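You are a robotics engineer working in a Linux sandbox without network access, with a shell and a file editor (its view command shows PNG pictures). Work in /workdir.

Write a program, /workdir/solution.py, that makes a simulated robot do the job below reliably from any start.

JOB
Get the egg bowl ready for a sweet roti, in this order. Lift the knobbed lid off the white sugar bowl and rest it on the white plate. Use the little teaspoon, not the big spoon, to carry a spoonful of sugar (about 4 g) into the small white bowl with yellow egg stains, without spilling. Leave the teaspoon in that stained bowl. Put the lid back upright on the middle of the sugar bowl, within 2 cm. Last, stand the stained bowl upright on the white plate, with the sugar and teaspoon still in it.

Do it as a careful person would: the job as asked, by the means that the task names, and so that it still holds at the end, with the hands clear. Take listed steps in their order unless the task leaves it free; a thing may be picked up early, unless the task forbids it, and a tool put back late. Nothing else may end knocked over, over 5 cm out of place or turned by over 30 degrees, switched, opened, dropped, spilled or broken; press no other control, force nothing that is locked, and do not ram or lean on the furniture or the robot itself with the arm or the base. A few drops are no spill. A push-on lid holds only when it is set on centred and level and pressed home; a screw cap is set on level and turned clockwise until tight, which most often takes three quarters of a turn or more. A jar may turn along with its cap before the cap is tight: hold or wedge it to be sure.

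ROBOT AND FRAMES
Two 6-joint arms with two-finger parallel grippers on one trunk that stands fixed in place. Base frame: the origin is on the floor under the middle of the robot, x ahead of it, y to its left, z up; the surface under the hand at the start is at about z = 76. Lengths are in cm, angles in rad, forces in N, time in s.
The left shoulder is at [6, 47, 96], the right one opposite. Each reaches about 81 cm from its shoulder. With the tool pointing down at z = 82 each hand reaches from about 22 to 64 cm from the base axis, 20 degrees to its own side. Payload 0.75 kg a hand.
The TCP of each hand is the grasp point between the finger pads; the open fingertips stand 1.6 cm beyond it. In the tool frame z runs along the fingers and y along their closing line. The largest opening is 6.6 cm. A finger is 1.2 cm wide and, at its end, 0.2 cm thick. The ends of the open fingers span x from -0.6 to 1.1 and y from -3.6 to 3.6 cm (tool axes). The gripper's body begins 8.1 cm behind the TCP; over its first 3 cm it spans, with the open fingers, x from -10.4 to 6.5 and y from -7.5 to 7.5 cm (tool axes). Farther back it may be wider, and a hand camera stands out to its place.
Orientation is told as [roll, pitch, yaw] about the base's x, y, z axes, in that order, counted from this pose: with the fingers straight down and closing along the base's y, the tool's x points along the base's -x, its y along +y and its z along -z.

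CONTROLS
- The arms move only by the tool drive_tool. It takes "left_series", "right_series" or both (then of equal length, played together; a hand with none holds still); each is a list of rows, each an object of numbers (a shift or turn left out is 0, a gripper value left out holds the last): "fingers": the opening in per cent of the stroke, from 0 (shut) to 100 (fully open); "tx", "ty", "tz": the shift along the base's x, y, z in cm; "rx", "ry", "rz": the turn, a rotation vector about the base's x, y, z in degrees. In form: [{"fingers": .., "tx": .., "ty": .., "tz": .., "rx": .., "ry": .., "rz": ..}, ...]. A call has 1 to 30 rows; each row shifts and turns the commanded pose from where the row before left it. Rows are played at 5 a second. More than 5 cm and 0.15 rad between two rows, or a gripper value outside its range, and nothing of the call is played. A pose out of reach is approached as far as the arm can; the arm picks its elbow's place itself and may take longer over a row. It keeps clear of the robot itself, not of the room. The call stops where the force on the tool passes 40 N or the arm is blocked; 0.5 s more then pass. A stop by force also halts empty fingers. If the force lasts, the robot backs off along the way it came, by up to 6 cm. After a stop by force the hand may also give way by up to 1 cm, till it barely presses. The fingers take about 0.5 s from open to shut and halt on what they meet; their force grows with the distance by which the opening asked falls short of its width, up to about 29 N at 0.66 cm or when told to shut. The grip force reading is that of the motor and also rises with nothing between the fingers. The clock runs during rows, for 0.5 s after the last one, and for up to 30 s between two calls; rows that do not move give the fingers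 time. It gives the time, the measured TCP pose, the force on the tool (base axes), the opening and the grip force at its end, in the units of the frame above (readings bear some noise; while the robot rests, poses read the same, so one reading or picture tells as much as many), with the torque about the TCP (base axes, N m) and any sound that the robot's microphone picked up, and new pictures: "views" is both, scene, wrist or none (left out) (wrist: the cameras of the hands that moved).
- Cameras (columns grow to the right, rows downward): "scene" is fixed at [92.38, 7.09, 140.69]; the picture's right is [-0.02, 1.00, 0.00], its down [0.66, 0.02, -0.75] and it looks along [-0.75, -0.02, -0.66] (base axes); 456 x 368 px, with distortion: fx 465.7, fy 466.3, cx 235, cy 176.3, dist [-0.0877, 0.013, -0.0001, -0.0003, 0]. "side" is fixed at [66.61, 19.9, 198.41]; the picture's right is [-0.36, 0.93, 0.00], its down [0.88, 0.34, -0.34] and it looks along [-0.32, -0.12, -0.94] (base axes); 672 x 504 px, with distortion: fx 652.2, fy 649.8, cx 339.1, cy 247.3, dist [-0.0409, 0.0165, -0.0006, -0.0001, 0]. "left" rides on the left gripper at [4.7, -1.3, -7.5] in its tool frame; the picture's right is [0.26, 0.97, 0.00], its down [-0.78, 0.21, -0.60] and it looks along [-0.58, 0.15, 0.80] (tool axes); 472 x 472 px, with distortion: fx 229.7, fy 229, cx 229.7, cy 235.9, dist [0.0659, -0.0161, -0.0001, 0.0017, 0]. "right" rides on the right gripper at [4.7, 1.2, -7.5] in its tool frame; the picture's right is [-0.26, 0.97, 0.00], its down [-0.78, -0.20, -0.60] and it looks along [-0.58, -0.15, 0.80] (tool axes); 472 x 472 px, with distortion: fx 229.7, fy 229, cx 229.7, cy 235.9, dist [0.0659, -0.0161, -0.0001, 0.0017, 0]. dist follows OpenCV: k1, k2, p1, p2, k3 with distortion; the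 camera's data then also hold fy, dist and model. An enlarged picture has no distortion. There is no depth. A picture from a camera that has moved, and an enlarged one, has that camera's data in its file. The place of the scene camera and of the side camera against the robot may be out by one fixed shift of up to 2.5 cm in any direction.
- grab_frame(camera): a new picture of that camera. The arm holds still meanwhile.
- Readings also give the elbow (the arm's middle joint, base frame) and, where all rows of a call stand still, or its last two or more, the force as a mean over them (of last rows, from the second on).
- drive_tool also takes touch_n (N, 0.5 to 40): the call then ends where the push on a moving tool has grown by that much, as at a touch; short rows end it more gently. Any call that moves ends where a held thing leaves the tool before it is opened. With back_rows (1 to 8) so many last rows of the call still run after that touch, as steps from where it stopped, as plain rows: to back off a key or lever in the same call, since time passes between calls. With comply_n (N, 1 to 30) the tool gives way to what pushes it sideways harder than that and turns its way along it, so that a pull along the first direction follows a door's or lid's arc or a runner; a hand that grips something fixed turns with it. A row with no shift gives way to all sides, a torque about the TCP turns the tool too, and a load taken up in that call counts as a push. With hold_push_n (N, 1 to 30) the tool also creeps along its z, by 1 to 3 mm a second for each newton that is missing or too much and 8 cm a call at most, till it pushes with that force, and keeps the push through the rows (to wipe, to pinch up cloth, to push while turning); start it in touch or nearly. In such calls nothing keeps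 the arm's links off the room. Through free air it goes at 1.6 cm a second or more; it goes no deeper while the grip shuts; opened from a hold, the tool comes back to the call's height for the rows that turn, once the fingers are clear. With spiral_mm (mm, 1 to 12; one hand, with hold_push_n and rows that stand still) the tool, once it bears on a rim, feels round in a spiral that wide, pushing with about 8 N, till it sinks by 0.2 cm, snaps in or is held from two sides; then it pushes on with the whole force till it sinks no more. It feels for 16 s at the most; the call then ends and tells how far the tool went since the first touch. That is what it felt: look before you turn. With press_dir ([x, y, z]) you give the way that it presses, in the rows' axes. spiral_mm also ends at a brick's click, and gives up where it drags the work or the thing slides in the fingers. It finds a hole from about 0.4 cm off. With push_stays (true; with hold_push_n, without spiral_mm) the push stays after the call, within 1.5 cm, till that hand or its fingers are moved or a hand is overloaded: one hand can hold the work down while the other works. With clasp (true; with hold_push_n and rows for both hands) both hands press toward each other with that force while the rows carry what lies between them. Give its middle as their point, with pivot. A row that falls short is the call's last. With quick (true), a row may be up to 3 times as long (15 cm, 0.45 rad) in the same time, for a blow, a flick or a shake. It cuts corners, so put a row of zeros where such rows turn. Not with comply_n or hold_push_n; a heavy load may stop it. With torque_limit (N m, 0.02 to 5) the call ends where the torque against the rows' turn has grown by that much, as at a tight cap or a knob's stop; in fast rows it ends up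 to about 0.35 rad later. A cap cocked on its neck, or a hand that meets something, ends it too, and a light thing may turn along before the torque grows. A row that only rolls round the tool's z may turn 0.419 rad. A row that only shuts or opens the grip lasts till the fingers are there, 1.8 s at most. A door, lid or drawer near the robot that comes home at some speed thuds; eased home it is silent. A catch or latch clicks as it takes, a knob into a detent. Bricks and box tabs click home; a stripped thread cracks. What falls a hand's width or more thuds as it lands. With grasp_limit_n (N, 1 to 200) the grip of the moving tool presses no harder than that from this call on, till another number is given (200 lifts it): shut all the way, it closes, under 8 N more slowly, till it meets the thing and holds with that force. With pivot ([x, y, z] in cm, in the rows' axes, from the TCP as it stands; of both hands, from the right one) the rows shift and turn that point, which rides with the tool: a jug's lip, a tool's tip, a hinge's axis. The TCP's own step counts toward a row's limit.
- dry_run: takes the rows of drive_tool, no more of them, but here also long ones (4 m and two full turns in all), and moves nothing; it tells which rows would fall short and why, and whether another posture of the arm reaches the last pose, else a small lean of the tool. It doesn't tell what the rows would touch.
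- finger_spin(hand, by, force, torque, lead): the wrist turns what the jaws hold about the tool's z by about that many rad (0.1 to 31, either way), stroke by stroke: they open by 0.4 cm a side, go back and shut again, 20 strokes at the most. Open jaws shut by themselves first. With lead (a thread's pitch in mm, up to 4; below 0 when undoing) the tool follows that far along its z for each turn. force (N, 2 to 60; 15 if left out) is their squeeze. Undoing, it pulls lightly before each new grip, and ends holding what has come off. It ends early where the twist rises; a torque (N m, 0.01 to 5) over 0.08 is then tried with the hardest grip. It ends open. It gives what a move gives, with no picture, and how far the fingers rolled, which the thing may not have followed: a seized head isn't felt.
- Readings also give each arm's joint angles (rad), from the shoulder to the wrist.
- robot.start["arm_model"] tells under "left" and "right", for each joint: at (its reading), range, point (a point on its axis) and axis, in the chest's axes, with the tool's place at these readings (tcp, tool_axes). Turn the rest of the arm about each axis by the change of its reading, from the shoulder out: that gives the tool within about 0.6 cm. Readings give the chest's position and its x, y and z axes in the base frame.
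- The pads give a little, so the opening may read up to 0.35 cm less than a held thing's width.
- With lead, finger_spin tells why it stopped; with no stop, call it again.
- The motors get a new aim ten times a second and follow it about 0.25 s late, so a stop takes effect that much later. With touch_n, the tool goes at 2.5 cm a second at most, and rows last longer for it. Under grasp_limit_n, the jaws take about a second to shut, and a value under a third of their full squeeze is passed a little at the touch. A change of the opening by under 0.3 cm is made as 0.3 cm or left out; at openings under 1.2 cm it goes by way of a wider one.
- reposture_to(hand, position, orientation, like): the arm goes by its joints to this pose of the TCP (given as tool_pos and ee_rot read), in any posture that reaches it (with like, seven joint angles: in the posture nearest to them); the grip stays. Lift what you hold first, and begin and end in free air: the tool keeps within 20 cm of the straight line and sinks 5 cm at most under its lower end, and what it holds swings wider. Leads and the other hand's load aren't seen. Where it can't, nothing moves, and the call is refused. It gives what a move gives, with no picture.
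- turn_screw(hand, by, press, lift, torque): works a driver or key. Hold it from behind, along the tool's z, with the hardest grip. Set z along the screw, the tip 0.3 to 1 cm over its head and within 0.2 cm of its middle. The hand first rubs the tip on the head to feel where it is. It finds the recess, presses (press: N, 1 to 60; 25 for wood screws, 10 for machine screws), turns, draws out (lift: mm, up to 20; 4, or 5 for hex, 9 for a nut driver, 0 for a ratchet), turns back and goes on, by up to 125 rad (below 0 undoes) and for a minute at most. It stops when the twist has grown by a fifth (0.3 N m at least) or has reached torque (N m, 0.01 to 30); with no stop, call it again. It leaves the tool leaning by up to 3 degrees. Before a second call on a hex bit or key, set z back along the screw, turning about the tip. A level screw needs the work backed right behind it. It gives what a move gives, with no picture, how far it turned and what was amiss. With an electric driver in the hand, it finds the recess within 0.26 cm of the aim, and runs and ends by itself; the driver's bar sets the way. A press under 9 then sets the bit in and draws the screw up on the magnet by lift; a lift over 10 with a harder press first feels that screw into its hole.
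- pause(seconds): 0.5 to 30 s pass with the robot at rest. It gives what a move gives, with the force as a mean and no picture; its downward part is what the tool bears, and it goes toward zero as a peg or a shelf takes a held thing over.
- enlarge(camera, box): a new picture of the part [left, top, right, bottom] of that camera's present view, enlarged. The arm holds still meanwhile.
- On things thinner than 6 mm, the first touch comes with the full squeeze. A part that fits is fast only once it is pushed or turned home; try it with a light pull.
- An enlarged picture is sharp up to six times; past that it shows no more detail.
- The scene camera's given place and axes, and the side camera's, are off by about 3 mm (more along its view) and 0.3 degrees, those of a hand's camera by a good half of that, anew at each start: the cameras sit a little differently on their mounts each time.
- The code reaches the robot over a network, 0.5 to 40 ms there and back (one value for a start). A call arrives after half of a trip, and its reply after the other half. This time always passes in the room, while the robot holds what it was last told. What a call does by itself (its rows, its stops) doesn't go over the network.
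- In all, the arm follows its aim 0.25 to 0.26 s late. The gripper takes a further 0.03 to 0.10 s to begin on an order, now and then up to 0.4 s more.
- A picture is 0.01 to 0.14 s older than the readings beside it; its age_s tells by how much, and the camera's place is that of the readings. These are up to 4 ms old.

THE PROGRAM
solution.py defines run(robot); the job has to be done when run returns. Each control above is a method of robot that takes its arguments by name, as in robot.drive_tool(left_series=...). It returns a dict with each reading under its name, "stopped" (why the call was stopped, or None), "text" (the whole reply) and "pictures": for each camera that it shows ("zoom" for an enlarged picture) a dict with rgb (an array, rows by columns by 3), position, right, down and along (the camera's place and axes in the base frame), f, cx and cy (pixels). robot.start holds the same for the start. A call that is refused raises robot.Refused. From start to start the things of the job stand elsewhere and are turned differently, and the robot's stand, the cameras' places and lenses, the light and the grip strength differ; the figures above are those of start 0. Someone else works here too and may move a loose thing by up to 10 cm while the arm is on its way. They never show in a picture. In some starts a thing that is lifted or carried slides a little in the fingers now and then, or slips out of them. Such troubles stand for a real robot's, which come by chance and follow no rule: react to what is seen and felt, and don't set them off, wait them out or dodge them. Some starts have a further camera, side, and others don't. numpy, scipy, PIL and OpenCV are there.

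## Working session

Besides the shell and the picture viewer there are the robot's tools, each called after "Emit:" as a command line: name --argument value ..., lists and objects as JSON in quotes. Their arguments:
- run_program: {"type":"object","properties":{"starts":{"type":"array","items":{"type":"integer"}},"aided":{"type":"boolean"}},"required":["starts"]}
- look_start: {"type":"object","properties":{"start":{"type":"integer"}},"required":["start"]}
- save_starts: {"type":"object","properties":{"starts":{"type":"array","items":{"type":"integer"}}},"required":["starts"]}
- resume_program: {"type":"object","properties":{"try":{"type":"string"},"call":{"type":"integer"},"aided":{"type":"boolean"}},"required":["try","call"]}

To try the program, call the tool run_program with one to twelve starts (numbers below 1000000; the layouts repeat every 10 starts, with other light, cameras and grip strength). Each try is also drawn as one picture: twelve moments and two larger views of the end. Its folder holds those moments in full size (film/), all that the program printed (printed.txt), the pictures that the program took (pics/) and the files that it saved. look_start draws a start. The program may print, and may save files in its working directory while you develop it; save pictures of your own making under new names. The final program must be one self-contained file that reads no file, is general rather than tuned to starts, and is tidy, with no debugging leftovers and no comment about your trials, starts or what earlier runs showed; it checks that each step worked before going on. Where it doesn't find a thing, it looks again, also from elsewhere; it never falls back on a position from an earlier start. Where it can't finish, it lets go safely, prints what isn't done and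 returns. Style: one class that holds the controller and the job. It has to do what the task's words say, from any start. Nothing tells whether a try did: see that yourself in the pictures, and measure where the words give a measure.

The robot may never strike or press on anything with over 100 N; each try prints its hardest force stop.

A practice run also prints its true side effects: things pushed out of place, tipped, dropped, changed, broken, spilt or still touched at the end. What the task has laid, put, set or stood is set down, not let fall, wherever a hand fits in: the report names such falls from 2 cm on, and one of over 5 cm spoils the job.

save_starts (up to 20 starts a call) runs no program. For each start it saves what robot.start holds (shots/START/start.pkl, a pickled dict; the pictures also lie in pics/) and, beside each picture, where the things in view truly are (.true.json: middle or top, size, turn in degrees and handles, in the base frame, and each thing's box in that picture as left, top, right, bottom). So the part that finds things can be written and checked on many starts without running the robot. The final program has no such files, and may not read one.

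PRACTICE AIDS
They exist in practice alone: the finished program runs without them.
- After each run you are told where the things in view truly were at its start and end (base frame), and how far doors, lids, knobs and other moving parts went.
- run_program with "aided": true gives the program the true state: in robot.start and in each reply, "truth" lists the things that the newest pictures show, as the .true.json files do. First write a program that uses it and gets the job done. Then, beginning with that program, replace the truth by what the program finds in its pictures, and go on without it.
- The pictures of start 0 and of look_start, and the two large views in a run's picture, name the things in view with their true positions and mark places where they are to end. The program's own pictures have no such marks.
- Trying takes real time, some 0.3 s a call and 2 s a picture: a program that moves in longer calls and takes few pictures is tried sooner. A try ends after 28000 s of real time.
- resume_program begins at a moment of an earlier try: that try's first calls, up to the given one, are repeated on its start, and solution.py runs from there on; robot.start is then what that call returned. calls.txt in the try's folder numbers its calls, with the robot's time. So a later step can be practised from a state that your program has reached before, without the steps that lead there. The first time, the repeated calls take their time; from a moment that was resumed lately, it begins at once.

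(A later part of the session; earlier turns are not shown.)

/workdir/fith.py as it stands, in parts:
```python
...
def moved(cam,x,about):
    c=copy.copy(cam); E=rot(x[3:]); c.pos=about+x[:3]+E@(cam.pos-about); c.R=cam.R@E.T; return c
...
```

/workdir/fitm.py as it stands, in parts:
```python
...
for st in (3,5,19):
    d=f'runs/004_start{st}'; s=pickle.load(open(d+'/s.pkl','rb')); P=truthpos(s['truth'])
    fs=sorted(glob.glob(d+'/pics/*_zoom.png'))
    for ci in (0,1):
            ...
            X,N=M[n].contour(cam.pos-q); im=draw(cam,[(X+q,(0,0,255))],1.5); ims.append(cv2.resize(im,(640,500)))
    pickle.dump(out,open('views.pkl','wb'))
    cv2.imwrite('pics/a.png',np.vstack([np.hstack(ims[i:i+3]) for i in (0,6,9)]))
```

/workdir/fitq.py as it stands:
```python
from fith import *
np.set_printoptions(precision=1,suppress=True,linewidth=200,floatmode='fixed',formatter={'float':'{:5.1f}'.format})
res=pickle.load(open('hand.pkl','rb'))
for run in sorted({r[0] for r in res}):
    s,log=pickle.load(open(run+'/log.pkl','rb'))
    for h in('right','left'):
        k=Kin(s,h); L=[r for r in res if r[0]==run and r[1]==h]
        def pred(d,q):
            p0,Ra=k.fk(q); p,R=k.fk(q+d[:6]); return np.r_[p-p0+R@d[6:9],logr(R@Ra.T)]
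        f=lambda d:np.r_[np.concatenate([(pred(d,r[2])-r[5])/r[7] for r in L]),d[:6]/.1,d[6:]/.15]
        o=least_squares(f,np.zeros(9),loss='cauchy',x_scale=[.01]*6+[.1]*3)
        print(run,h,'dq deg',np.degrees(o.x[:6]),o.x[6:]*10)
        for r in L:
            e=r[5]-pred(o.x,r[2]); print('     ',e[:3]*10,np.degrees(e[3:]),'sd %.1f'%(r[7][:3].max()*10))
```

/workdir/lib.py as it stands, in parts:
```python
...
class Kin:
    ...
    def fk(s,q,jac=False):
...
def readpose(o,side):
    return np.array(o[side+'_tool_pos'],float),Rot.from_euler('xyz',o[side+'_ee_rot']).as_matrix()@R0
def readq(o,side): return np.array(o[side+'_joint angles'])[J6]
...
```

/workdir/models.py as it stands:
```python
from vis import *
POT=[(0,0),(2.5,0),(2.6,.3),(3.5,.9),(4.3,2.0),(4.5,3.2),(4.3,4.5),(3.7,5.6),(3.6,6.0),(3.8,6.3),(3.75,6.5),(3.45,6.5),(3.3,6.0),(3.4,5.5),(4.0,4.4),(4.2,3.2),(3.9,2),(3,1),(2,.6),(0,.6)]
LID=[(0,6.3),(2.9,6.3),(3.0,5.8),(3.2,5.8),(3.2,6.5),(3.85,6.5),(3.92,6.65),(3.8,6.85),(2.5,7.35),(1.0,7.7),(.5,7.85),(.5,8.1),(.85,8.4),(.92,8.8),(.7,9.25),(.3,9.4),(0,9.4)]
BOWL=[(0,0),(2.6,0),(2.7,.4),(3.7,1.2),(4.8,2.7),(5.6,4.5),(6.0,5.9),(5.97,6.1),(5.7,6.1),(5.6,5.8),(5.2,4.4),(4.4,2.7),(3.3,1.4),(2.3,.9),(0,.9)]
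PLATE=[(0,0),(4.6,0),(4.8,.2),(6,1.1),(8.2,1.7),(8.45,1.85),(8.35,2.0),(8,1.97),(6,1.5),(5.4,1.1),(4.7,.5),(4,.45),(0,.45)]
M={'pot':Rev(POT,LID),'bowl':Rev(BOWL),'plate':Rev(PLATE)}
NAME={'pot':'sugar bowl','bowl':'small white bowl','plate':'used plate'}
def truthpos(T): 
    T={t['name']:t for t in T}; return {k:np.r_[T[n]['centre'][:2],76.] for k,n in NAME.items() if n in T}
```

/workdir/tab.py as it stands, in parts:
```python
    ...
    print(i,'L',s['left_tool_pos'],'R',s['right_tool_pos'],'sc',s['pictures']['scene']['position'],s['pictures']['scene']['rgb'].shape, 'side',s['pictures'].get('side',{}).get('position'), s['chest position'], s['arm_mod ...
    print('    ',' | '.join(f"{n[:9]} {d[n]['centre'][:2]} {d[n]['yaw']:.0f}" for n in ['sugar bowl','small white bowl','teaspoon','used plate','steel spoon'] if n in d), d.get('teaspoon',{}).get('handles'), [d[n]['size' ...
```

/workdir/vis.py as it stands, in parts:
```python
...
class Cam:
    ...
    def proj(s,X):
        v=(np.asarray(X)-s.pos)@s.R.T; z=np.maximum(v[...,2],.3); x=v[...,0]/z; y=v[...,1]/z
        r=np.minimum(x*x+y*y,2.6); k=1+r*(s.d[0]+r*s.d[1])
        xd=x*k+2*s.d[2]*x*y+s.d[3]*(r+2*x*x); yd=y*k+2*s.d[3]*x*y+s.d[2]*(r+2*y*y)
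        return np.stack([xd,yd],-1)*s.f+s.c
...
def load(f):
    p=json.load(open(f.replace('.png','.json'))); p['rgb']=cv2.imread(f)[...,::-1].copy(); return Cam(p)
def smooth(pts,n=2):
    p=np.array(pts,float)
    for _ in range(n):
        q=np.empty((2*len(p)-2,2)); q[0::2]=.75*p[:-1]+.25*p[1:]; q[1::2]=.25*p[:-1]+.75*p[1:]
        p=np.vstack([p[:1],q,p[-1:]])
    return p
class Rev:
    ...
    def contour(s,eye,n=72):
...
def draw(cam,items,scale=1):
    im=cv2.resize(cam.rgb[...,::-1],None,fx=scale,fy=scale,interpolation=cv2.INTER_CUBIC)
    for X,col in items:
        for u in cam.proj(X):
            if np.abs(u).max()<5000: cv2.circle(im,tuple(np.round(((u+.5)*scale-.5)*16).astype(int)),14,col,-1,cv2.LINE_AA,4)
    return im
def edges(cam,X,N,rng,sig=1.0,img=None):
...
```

```bash
cd /workdir
cat > fitp.py <<'E'
from fith import *
import models
V=pickle.load(open('views.pkl','rb')); H=pickle.load(open('hand.pkl','rb'))
views=[]
for i in range(0,18,3): views.append(dict(cams={n:c for n,c,q,p in V[i:i+3]},P={n:p for n,c,q,p in V[i:i+3]},x=np.r_[-(V[i+2][2]-V[i+2][3]),0,0,0],sg=np.array([2,2,2,.005,.005,.005]),about=V[i][1].pos))
for r in H:
    if r[7][:3].max()<.25 and r[6].sum()>140 and not(r[0].endswith('13') and r[1]=='right'): views.append(dict(cams={n:r[8] for n in r[9]},P=r[9],x=np.zeros(6),sg=np.array([.5,.5,.5,.03,.03,.03]),about=r[3]))
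print(len(views))
prof={'pot':[np.array(POT,float),np.array(LID,float)],'bowl':[np.array(BOWL,float)],'plate':[np.array(PLATE,float)]}
init=copy.deepcopy(prof)
idx={};k=0
for n in prof:
    idx[n]=k;k+=sum(len(p) for p in prof[n])*2
NP=k
for it in range(12):
    Ms={n:Rev(*prof[n]) for n in prof}
    A=np.zeros((NP+6*len(views),)*2); b=np.zeros(len(A)); tot=0;cnt=0
    for vi,v in enumerate(views):
        for n,c0 in v['cams'].items():
            c=moved(c0,v['x'],v['about']); p=v['P'][n]; X,N=Ms[n].contour(c.pos-p)
            ok=((X+p-c.pos)@c.R[2]>3); X=X[ok];N=N[ok]
            if len(X)<5: continue
            pxcm=c.f[0]/np.linalg.norm(c.pos-p); rng=np.clip(pxcm*(.25 if it<6 else .12),2,8)
            e,nn,w=edges(c,X+p,N,int(round(rng))); r=((c.proj(X+p)-e)*nn).sum(1); w=w/np.sqrt(1+(r/(.35*rng))**2)
            J=np.zeros((len(X),len(A)))
            for j in range(6):
                d=np.zeros(6);d[j]=1e-4; J[:,NP+6*vi+j]=((moved(c0,v['x']+d,v['about']).proj(X+p)-c.proj(X+p))*nn).sum(1)/1e-4
            rz=np.c_[np.hypot(X[:,0],X[:,1]),X[:,2]]; S=np.vstack(Ms[n].prof)
            from scipy.linalg import block_diag
            B=block_diag(*[np.stack([smooth(np.c_[ee,ee])[:,0] for ee in np.eye(len(pp))],1) for pp in prof[n]])
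            near=np.linalg.norm(rz[:,None]-S,axis=2).argmin(1); g=((c.proj(X+p+.01*N)-c.proj(X+p))*nn).sum(1)/.01
            nr=(N[:,:2]*X[:,:2]).sum(1)/rz[:,0]; m=B.shape[1]
            J[:,idx[n]:idx[n]+2*m:2]=B[near]*(g*nr)[:,None]; J[:,idx[n]+1:idx[n]+2*m:2]=B[near]*(g*N[:,2])[:,None]
            J*=w[:,None]; A+=J.T@J; b-=J.T@(w*r); tot+=((w*r)**2).sum();cnt+=(w**2).sum()
        sl=slice(NP+6*vi,NP+6*vi+6); A[sl,sl]+=np.diag(1/v['sg']**2); b[sl]-=v['x']/v['sg']**2
    cur=np.concatenate([np.concatenate(prof[n]).ravel() for n in prof]); ini=np.concatenate([np.concatenate(init[n]).ravel() for n in prof])
    wp=np.full(NP,1/.05**2)
    def fix(n,i,a): wp[idx[n]+2*i+a]=1e6
    fix('pot',5,0); fix('pot',len(POT)+16,1); fix('pot',len(POT)+15,1); fix('bowl',7,1); fix('bowl',8,1); fix('plate',6,1);fix('plate',7,1)
    A[:NP,:NP]+=np.diag(wp); b[:NP]-=wp*(cur-ini)
    d=np.linalg.solve(A,b); cur+=d[:NP]; k=0
    for n in prof:
        for p in prof[n]: p[:]=cur[k:k+p.size].reshape(-1,2);k+=p.size
    for vi,v in enumerate(views): v['x']+=d[NP+6*vi:NP+6*vi+6]
    if it%4==3: print(it,np.sqrt(tot/cnt),cnt)
for v in views[:6]: print(v['x'][:3].round(2),np.degrees(v['x'][3:]).round(2))
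for nm,p in zip(('POT','LID','BOWL','PLATE'),prof['pot']+prof['bowl']+prof['plate']): print(nm+'='+str([tuple(float(a) for a in x.round(2)) for x in p]).replace(' ',''))
ims=[]
for v in (views[0],views[4]):
    for n,c0 in v['cams'].items():
        c=moved(c0,v['x'],v['about']); p=v['P'][n]; ims.append(cv2.resize(draw(c,[(Ms[n].contour(c.pos-p)[0]+p,(0,0,255))],1.5),(640,500)))
cv2.imwrite('pics/a.png',np.vstack([np.hstack(ims[i:i+3]) for i in (0,3)]))
# spoon views
out=[];ims=[]
for k,st in enumerate((3,5,19)):
    d=f'runs/004_start{st}'; s=pickle.load(open(d+'/s.pkl','rb')); T={t['name']:t for t in s['truth']}['teaspoon']
    fs=sorted(glob.glob(d+'/pics/*_zoom.png'))
    for ci in (0,1):
        v=views[2*k+ci]; c=moved(load(fs[4*ci+2]),v['x'],v['about']); out.append((c,T))
        a=np.radians(T['yaw']); u,w=np.meshgrid(np.arange(-8,8,1/60),np.arange(2.5,-2.5,-1/60))
        X=np.stack([T['centre'][0]+u*np.cos(a)-w*np.sin(a),T['centre'][1]+u*np.sin(a)+w*np.cos(a),0*u+76.7],-1)
        q=c.proj(X).astype(np.float32); im=cv2.remap(c.rgb[...,::-1].copy(),q[...,0],q[...,1],cv2.INTER_CUBIC)
        for g in range(17): cv2.line(im,(g*60,140),(g*60,160),(0,0,255),1)
        e=c.pos-T['centre']; cv2.putText(im,'eye %.2f %.2f'%((e[0]*np.cos(a)+e[1]*np.sin(a))/e[2],(-e[0]*np.sin(a)+e[1]*np.cos(a))/e[2]),(5,20),0,.6,(0,255,255)); ims.append(im)
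pickle.dump(out,open('spoonviews.pkl','wb'))
cv2.imwrite('pics/b.png',np.vstack([np.hstack(ims[i:i+2]) for i in (0,2,4)]))
E
python3 fitp.py
```

```text
28
3 0.5259054820101371 5699.964233425873
7 0.383102962916869 5864.720602847585
11 0.3813859710600402 5886.688887064142
[ 0.18 -0.18 -1.12] [ 0.1  -0.   -0.21]
[-0.19 -0.54 -1.87] [ 0.3  -0.09  0.01]
[-0.28  0.5  -2.35] [-0.13 -0.13  0.03]
[-0.22  0.12 -2.29] [ 0.12 -0.28  0.01]
[ 0.24 -0.19 -2.49] [-0.16  0.11  0.26]
[ 0.09 -0.78 -2.18] [0.31 0.02 0.09]
POT=[(0.0,0.0),(2.5,0.01),(2.7,0.21),(3.42,0.93),(4.22,2.15),(4.5,3.13),(4.33,4.44),(3.68,5.61),(3.66,5.96),(3.79,6.46),(3.89,6.65),(3.45,6.5),(3.3,6.0),(3.4,5.5),(4.0,4.4),(4.2,3.2),(3.9,2.0),(3.0,1.0),(2.0,0.6),(0.0,0.6)]
LID=[(0.0,6.3),(2.9,6.3),(3.0,5.8),(3.2,5.8),(3.2,6.5),(3.81,6.54),(3.91,6.72),(3.77,6.79),(2.5,7.35),(1.0,7.7),(0.56,7.86),(0.51,8.16),(0.83,8.45),(1.0,8.77),(0.82,9.34),(0.31,9.4),(0.0,9.4)]
BOWL=[(0.0,0.0),(2.62,-0.03),(2.8,0.31),(3.71,1.2),(4.82,2.66),(5.61,4.48),(6.09,5.93),(5.99,6.1),(5.8,6.1),(5.62,5.76),(5.14,4.42),(4.4,2.7),(3.3,1.4),(2.3,0.9),(0.0,0.9)]
PLATE=[(0.0,0.0),(4.6,0.0),(4.8,0.2),(6.0,1.1),(8.2,1.7),(8.5,1.99),(8.4,2.0),(8.0,1.97),(5.98,1.54),(5.37,1.15),(4.67,0.54),(4.0,0.45),(0.0,0.45)]
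```

View /workdir/pics/b.png

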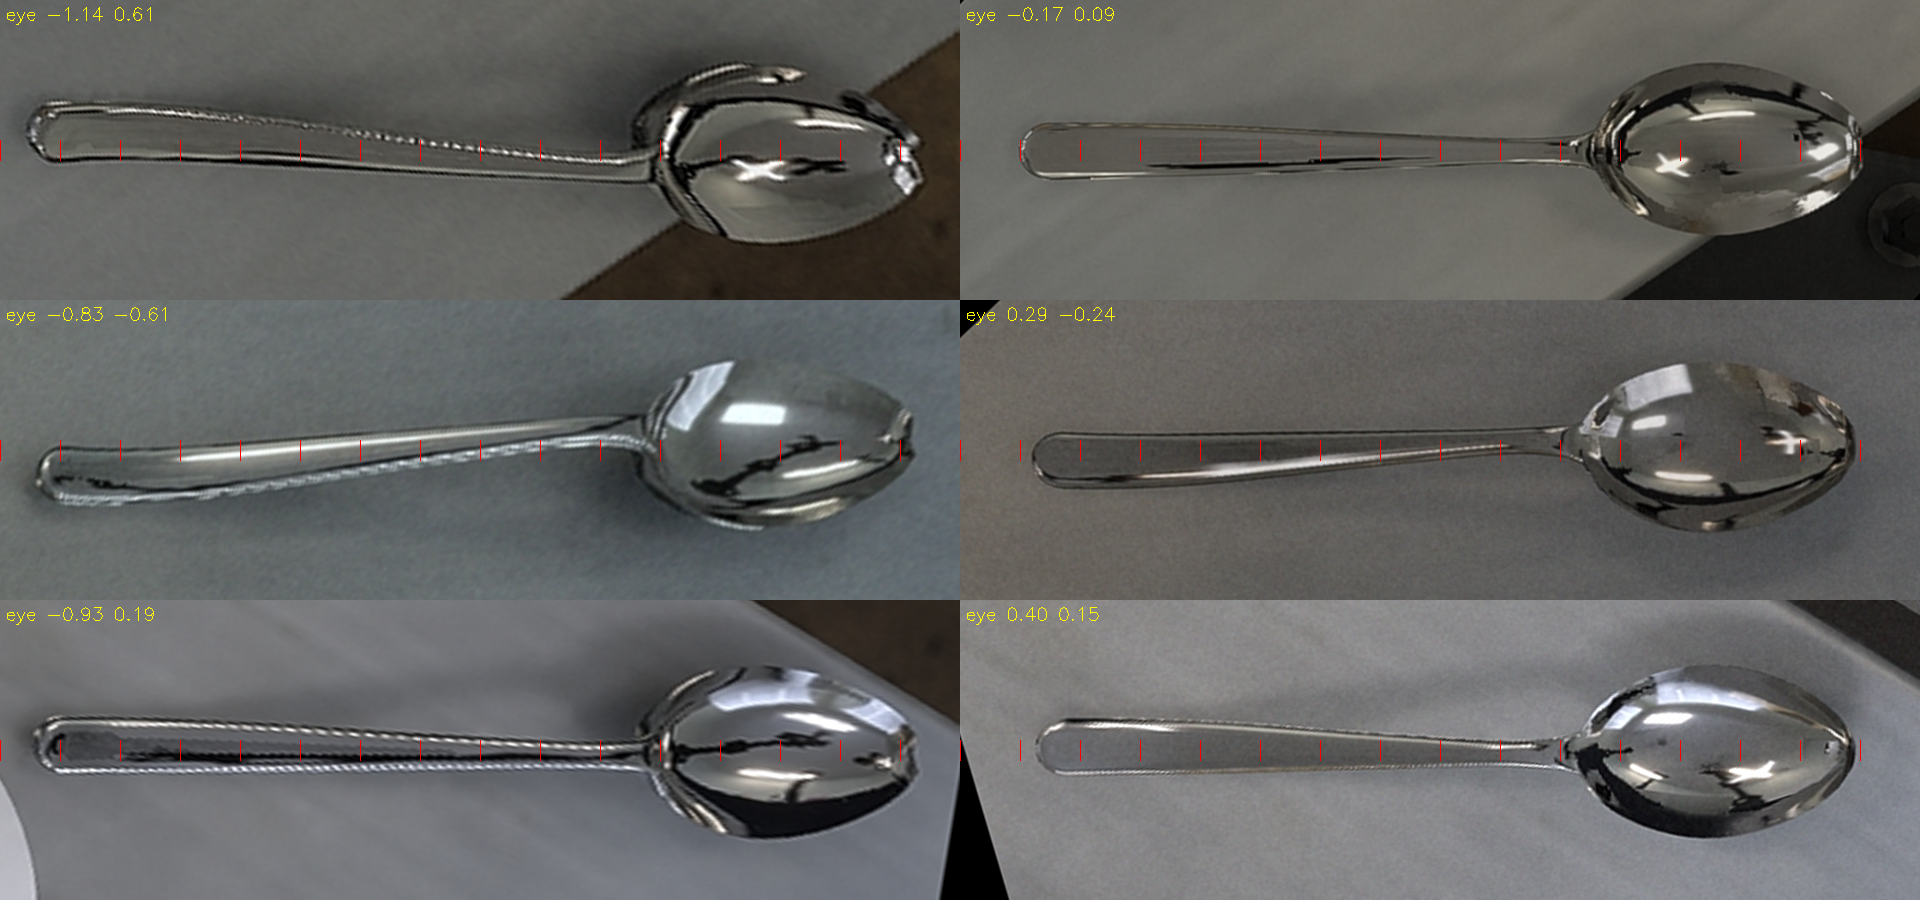

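```bash
cd /workdir; python3 - <<'E'
import re
s=open('models.py').read()
new='''POT=[(0.0,0.0),(2.5,0.01),(2.7,0.21),(3.42,0.93),(4.22,2.15),(4.5,3.13),(4.33,4.44),(3.68,5.61),(3.66,5.96),(3.8,6.3),(3.8,6.5),(3.45,6.5),(3.3,6.0),(3.4,5.5),(4.0,4.4),(4.2,3.2),(3.9,2.0),(3.0,1.0),(2.0,0.6),(0.0,0.6)]
LID=[(0.0,6.3),(2.9,6.3),(3.0,5.8),(3.2,5.8),(3.2,6.5),(3.81,6.54),(3.91,6.72),(3.77,6.79),(2.5,7.35),(1.0,7.7),(0.56,7.86),(0.51,8.16),(0.83,8.45),(1.0,8.77),(0.82,9.34),(0.31,9.4),(0.0,9.4)]
BOWL=[(0.0,0.0),(2.62,0),(2.8,0.31),(3.71,1.2),(4.82,2.66),(5.61,4.48),(6.09,5.93),(5.99,6.1),(5.8,6.1),(5.62,5.76),(5.14,4.42),(4.4,2.7),(3.3,1.4),(2.3,0.9),(0.0,0.9)]
PLATE=[(0.0,0.0),(4.6,0.0),(4.8,0.2),(6.0,1.1),(8.2,1.7),(8.5,1.99),(8.4,2.0),(8.0,1.97),(5.98,1.54),(5.37,1.15),(4.67,0.54),(4.0,0.45),(0.0,0.45)]
'''
s='from vis import *\n'+new+s[s.index("M={"):]
open('models.py','w').write(s)
E
cat > fing.py <<'E'
from fith import *
s,log=pickle.load(open('runs/003_start6/log.pkl','rb'))
ims=[]
for h,i,y in(('right',3,-3.3),('right',3,3.3),('left',-32,3.3)):
    o=log[i][3]; c=Cam(o['pictures'][h]); p,R=readpose(o,h)
    print(h,R.T@(c.pos-p),(c.R@R).round(4))
    x,z=np.meshgrid(np.arange(-3,3,1/80),np.arange(3,-7,-1/80))
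    X=np.stack([x,0*x+y,z],-1)@R.T+p; q=c.proj(X).astype(np.float32)
    im=cv2.remap(c.rgb[...,::-1].copy(),q[...,0],q[...,1],cv2.INTER_CUBIC); im=(255*(im/255.)**.5).astype(np.uint8)
    for g in range(11): cv2.line(im,(0,g*80),(480,g*80),(0,0,255) if g!=3 else (0,255,0),1); cv2.line(im,(g*80,0),(g*80,800),(0,0,255) if g!=3 else (0,255,0),1)
    ims.append(im)
cv2.imwrite('pics/a.png',np.hstack(ims))
E
python3 fing.py
```

```text
right [ 4.72984957  1.22451361 -7.60529352] [[-2.576e-01  9.662e-01  2.000e-04]
 [-7.742e-01 -2.063e-01 -5.984e-01]
 [-5.782e-01 -1.544e-01  8.012e-01]]
right [ 4.72984957  1.22451361 -7.60529352] [[-2.576e-01  9.662e-01  2.000e-04]
 [-7.742e-01 -2.063e-01 -5.984e-01]
 [-5.782e-01 -1.544e-01  8.012e-01]]
left [ 4.74219417 -1.19862004 -7.47809497] [[ 0.2549  0.967  -0.0018]
 [-0.7759  0.2034 -0.5972]
 [-0.5771  0.1536  0.8021]]
```

View /workdir/pics/a.png

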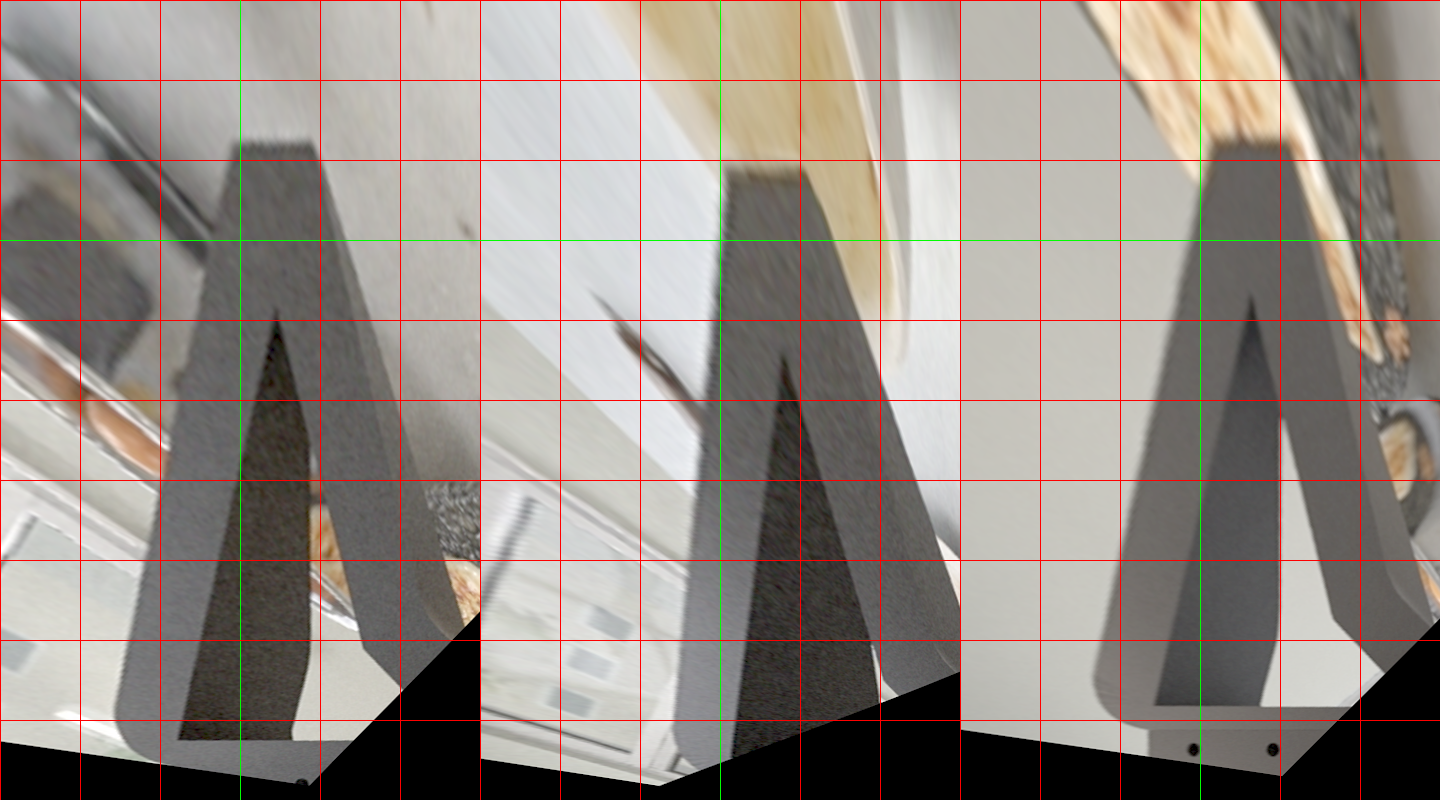

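```bash
cd /workdir
cat > fitf.py <<'E'
from lib import *
import glob
from scipy.optimize import least_squares
# joint lag vs gravity lever, with offsets of the command shared
D=[]
for run in sorted(glob.glob('runs/003_*')):
  s,log=pickle.load(open(run+'/log.pkl','rb'))
  for h in ('right','left'):
    k=Kin(s,h); L=[l for l in log if l[0]==h]; QM=np.array([readq(l[3],h) for l in L]); QC=np.array([l[1] for l in L])
    DM=np.diff(np.vstack([k.at,QM]),axis=0); F=np.array([l[3][h+'_wrist_force']+l[3][h+'_wrist_torque'] for l in L])
    tau=np.array([k.fk(q,True)[2].T@(f*[.01,.01,.01,1,1,1]) for q,f in zip(QM,F)])
    print(run,h,end=' ')
    for j in range(6):
        a=np.polyfit((QM-QC)[-28:,j],tau[-28:,j],1); print('kp %.0f off %.0f'%(a[0],-1000*a[1]/a[0]),end=' | ')
    print()
E
python3 fitf.py
python3 - <<'E'
import pickle,sys; sys.path.insert(0,'/workdir')
from lib import *; from vis import *
for i in range(0,20,2):
    s=pickle.load(open(f'/workdir/shots/{i}/start.pkl','rb')); c=Cam(s['pictures']['right']); p,R=readpose(s,'right')
    print(i,(R.T@(c.pos-p)).round(2),c.f,c.c,c.d,(c.R@R)[2].round(3))
E
```

```text
runs/003_start0 right kp 49 off -6 | kp 90 off 2 | kp 328 off -8 | kp 2 off 39 | kp 33 off 22 | kp -1 off -25 | 
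runs/003_start0 left kp 37 off -6 | kp 68 off -12 | kp 385 off 9 | kp 18 off 27 | kp 109 off 1 | kp 0 off -46 | 
runs/003_start13 right kp 88 off -7 | kp 60 off -4 | kp 343 off 5 | kp 7 off 17 | kp -12 off -13 | kp -1 off -13 | 
runs/003_start13 left kp 85 off -8 | kp 72 off -5 | kp 443 off 5 | kp 25 off 27 | kp 50 off 18 | kp 6 off -26 | 
runs/003_start6 right kp 68 off -5 | kp 97 off -0 | kp 357 off -0 | kp 18 off 25 | kp 77 off 17 | kp 2 off -20 | 
runs/003_start6 left kp 84 off -7 | kp 132 off -1 | kp 379 off 4 | kp 22 off 28 | kp 68 off 8 | kp -1 off -30 | 
0 [ 4.78  1.22 -7.61] [229.7 229. ] [229.7 235.9] [ 0.0659 -0.0161 -0.0001  0.0017  0.    ] [-0.577 -0.153  0.802]
2 [ 4.68  1.29 -7.61] [229.7 229. ] [229.7 235.9] [ 0.0659 -0.0161 -0.0001  0.0017  0.    ] [-0.577 -0.153  0.802]
4 [ 4.78  1.3  -7.62] [229.7 229. ] [229.7 235.9] [ 0.0659 -0.0161 -0.0001  0.0017  0.    ] [-0.577 -0.154  0.802]
6 [ 4.73  1.21 -7.62] [229.7 229. ] [229.7 235.9] [ 0.0659 -0.0161 -0.0001  0.0017  0.    ] [-0.578 -0.152  0.802]
8 [ 4.66  1.26 -7.65] [229.7 229. ] [229.7 235.9] [ 0.0659 -0.0161 -0.0001  0.0017  0.    ] [-0.576 -0.154  0.803]
10 [ 4.76  1.28 -7.59] [229.7 229. ] [229.7 235.9] [ 0.0659 -0.0161 -0.0001  0.0017  0.    ] [-0.577 -0.153  0.803]
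12 [ 4.69  1.3  -7.63] [229.7 229. ] [229.7 235.9] [ 0.0659 -0.0161 -0.0001  0.0017  0.    ] [-0.578 -0.154  0.801]
14 [ 4.67  1.22 -7.59] [229.7 229. ] [229.7 235.9] [ 0.0659 -0.0161 -0.0001  0.0017  0.    ] [-0.577 -0.153  0.802]
16 [ 4.66  1.21 -7.59] [229.7 229. ] [229.7 235.9] [ 0.0659 -0.0161 -0.0001  0.0017  0.    ] [-0.577 -0.153  0.803]
18 [ 4.77  1.29 -7.61] [229.7 229. ] [229.7 235.9] [ 0.0659 -0.0161 -0.0001  0.0017  0.    ] [-0.578 -0.154  0.802]
```

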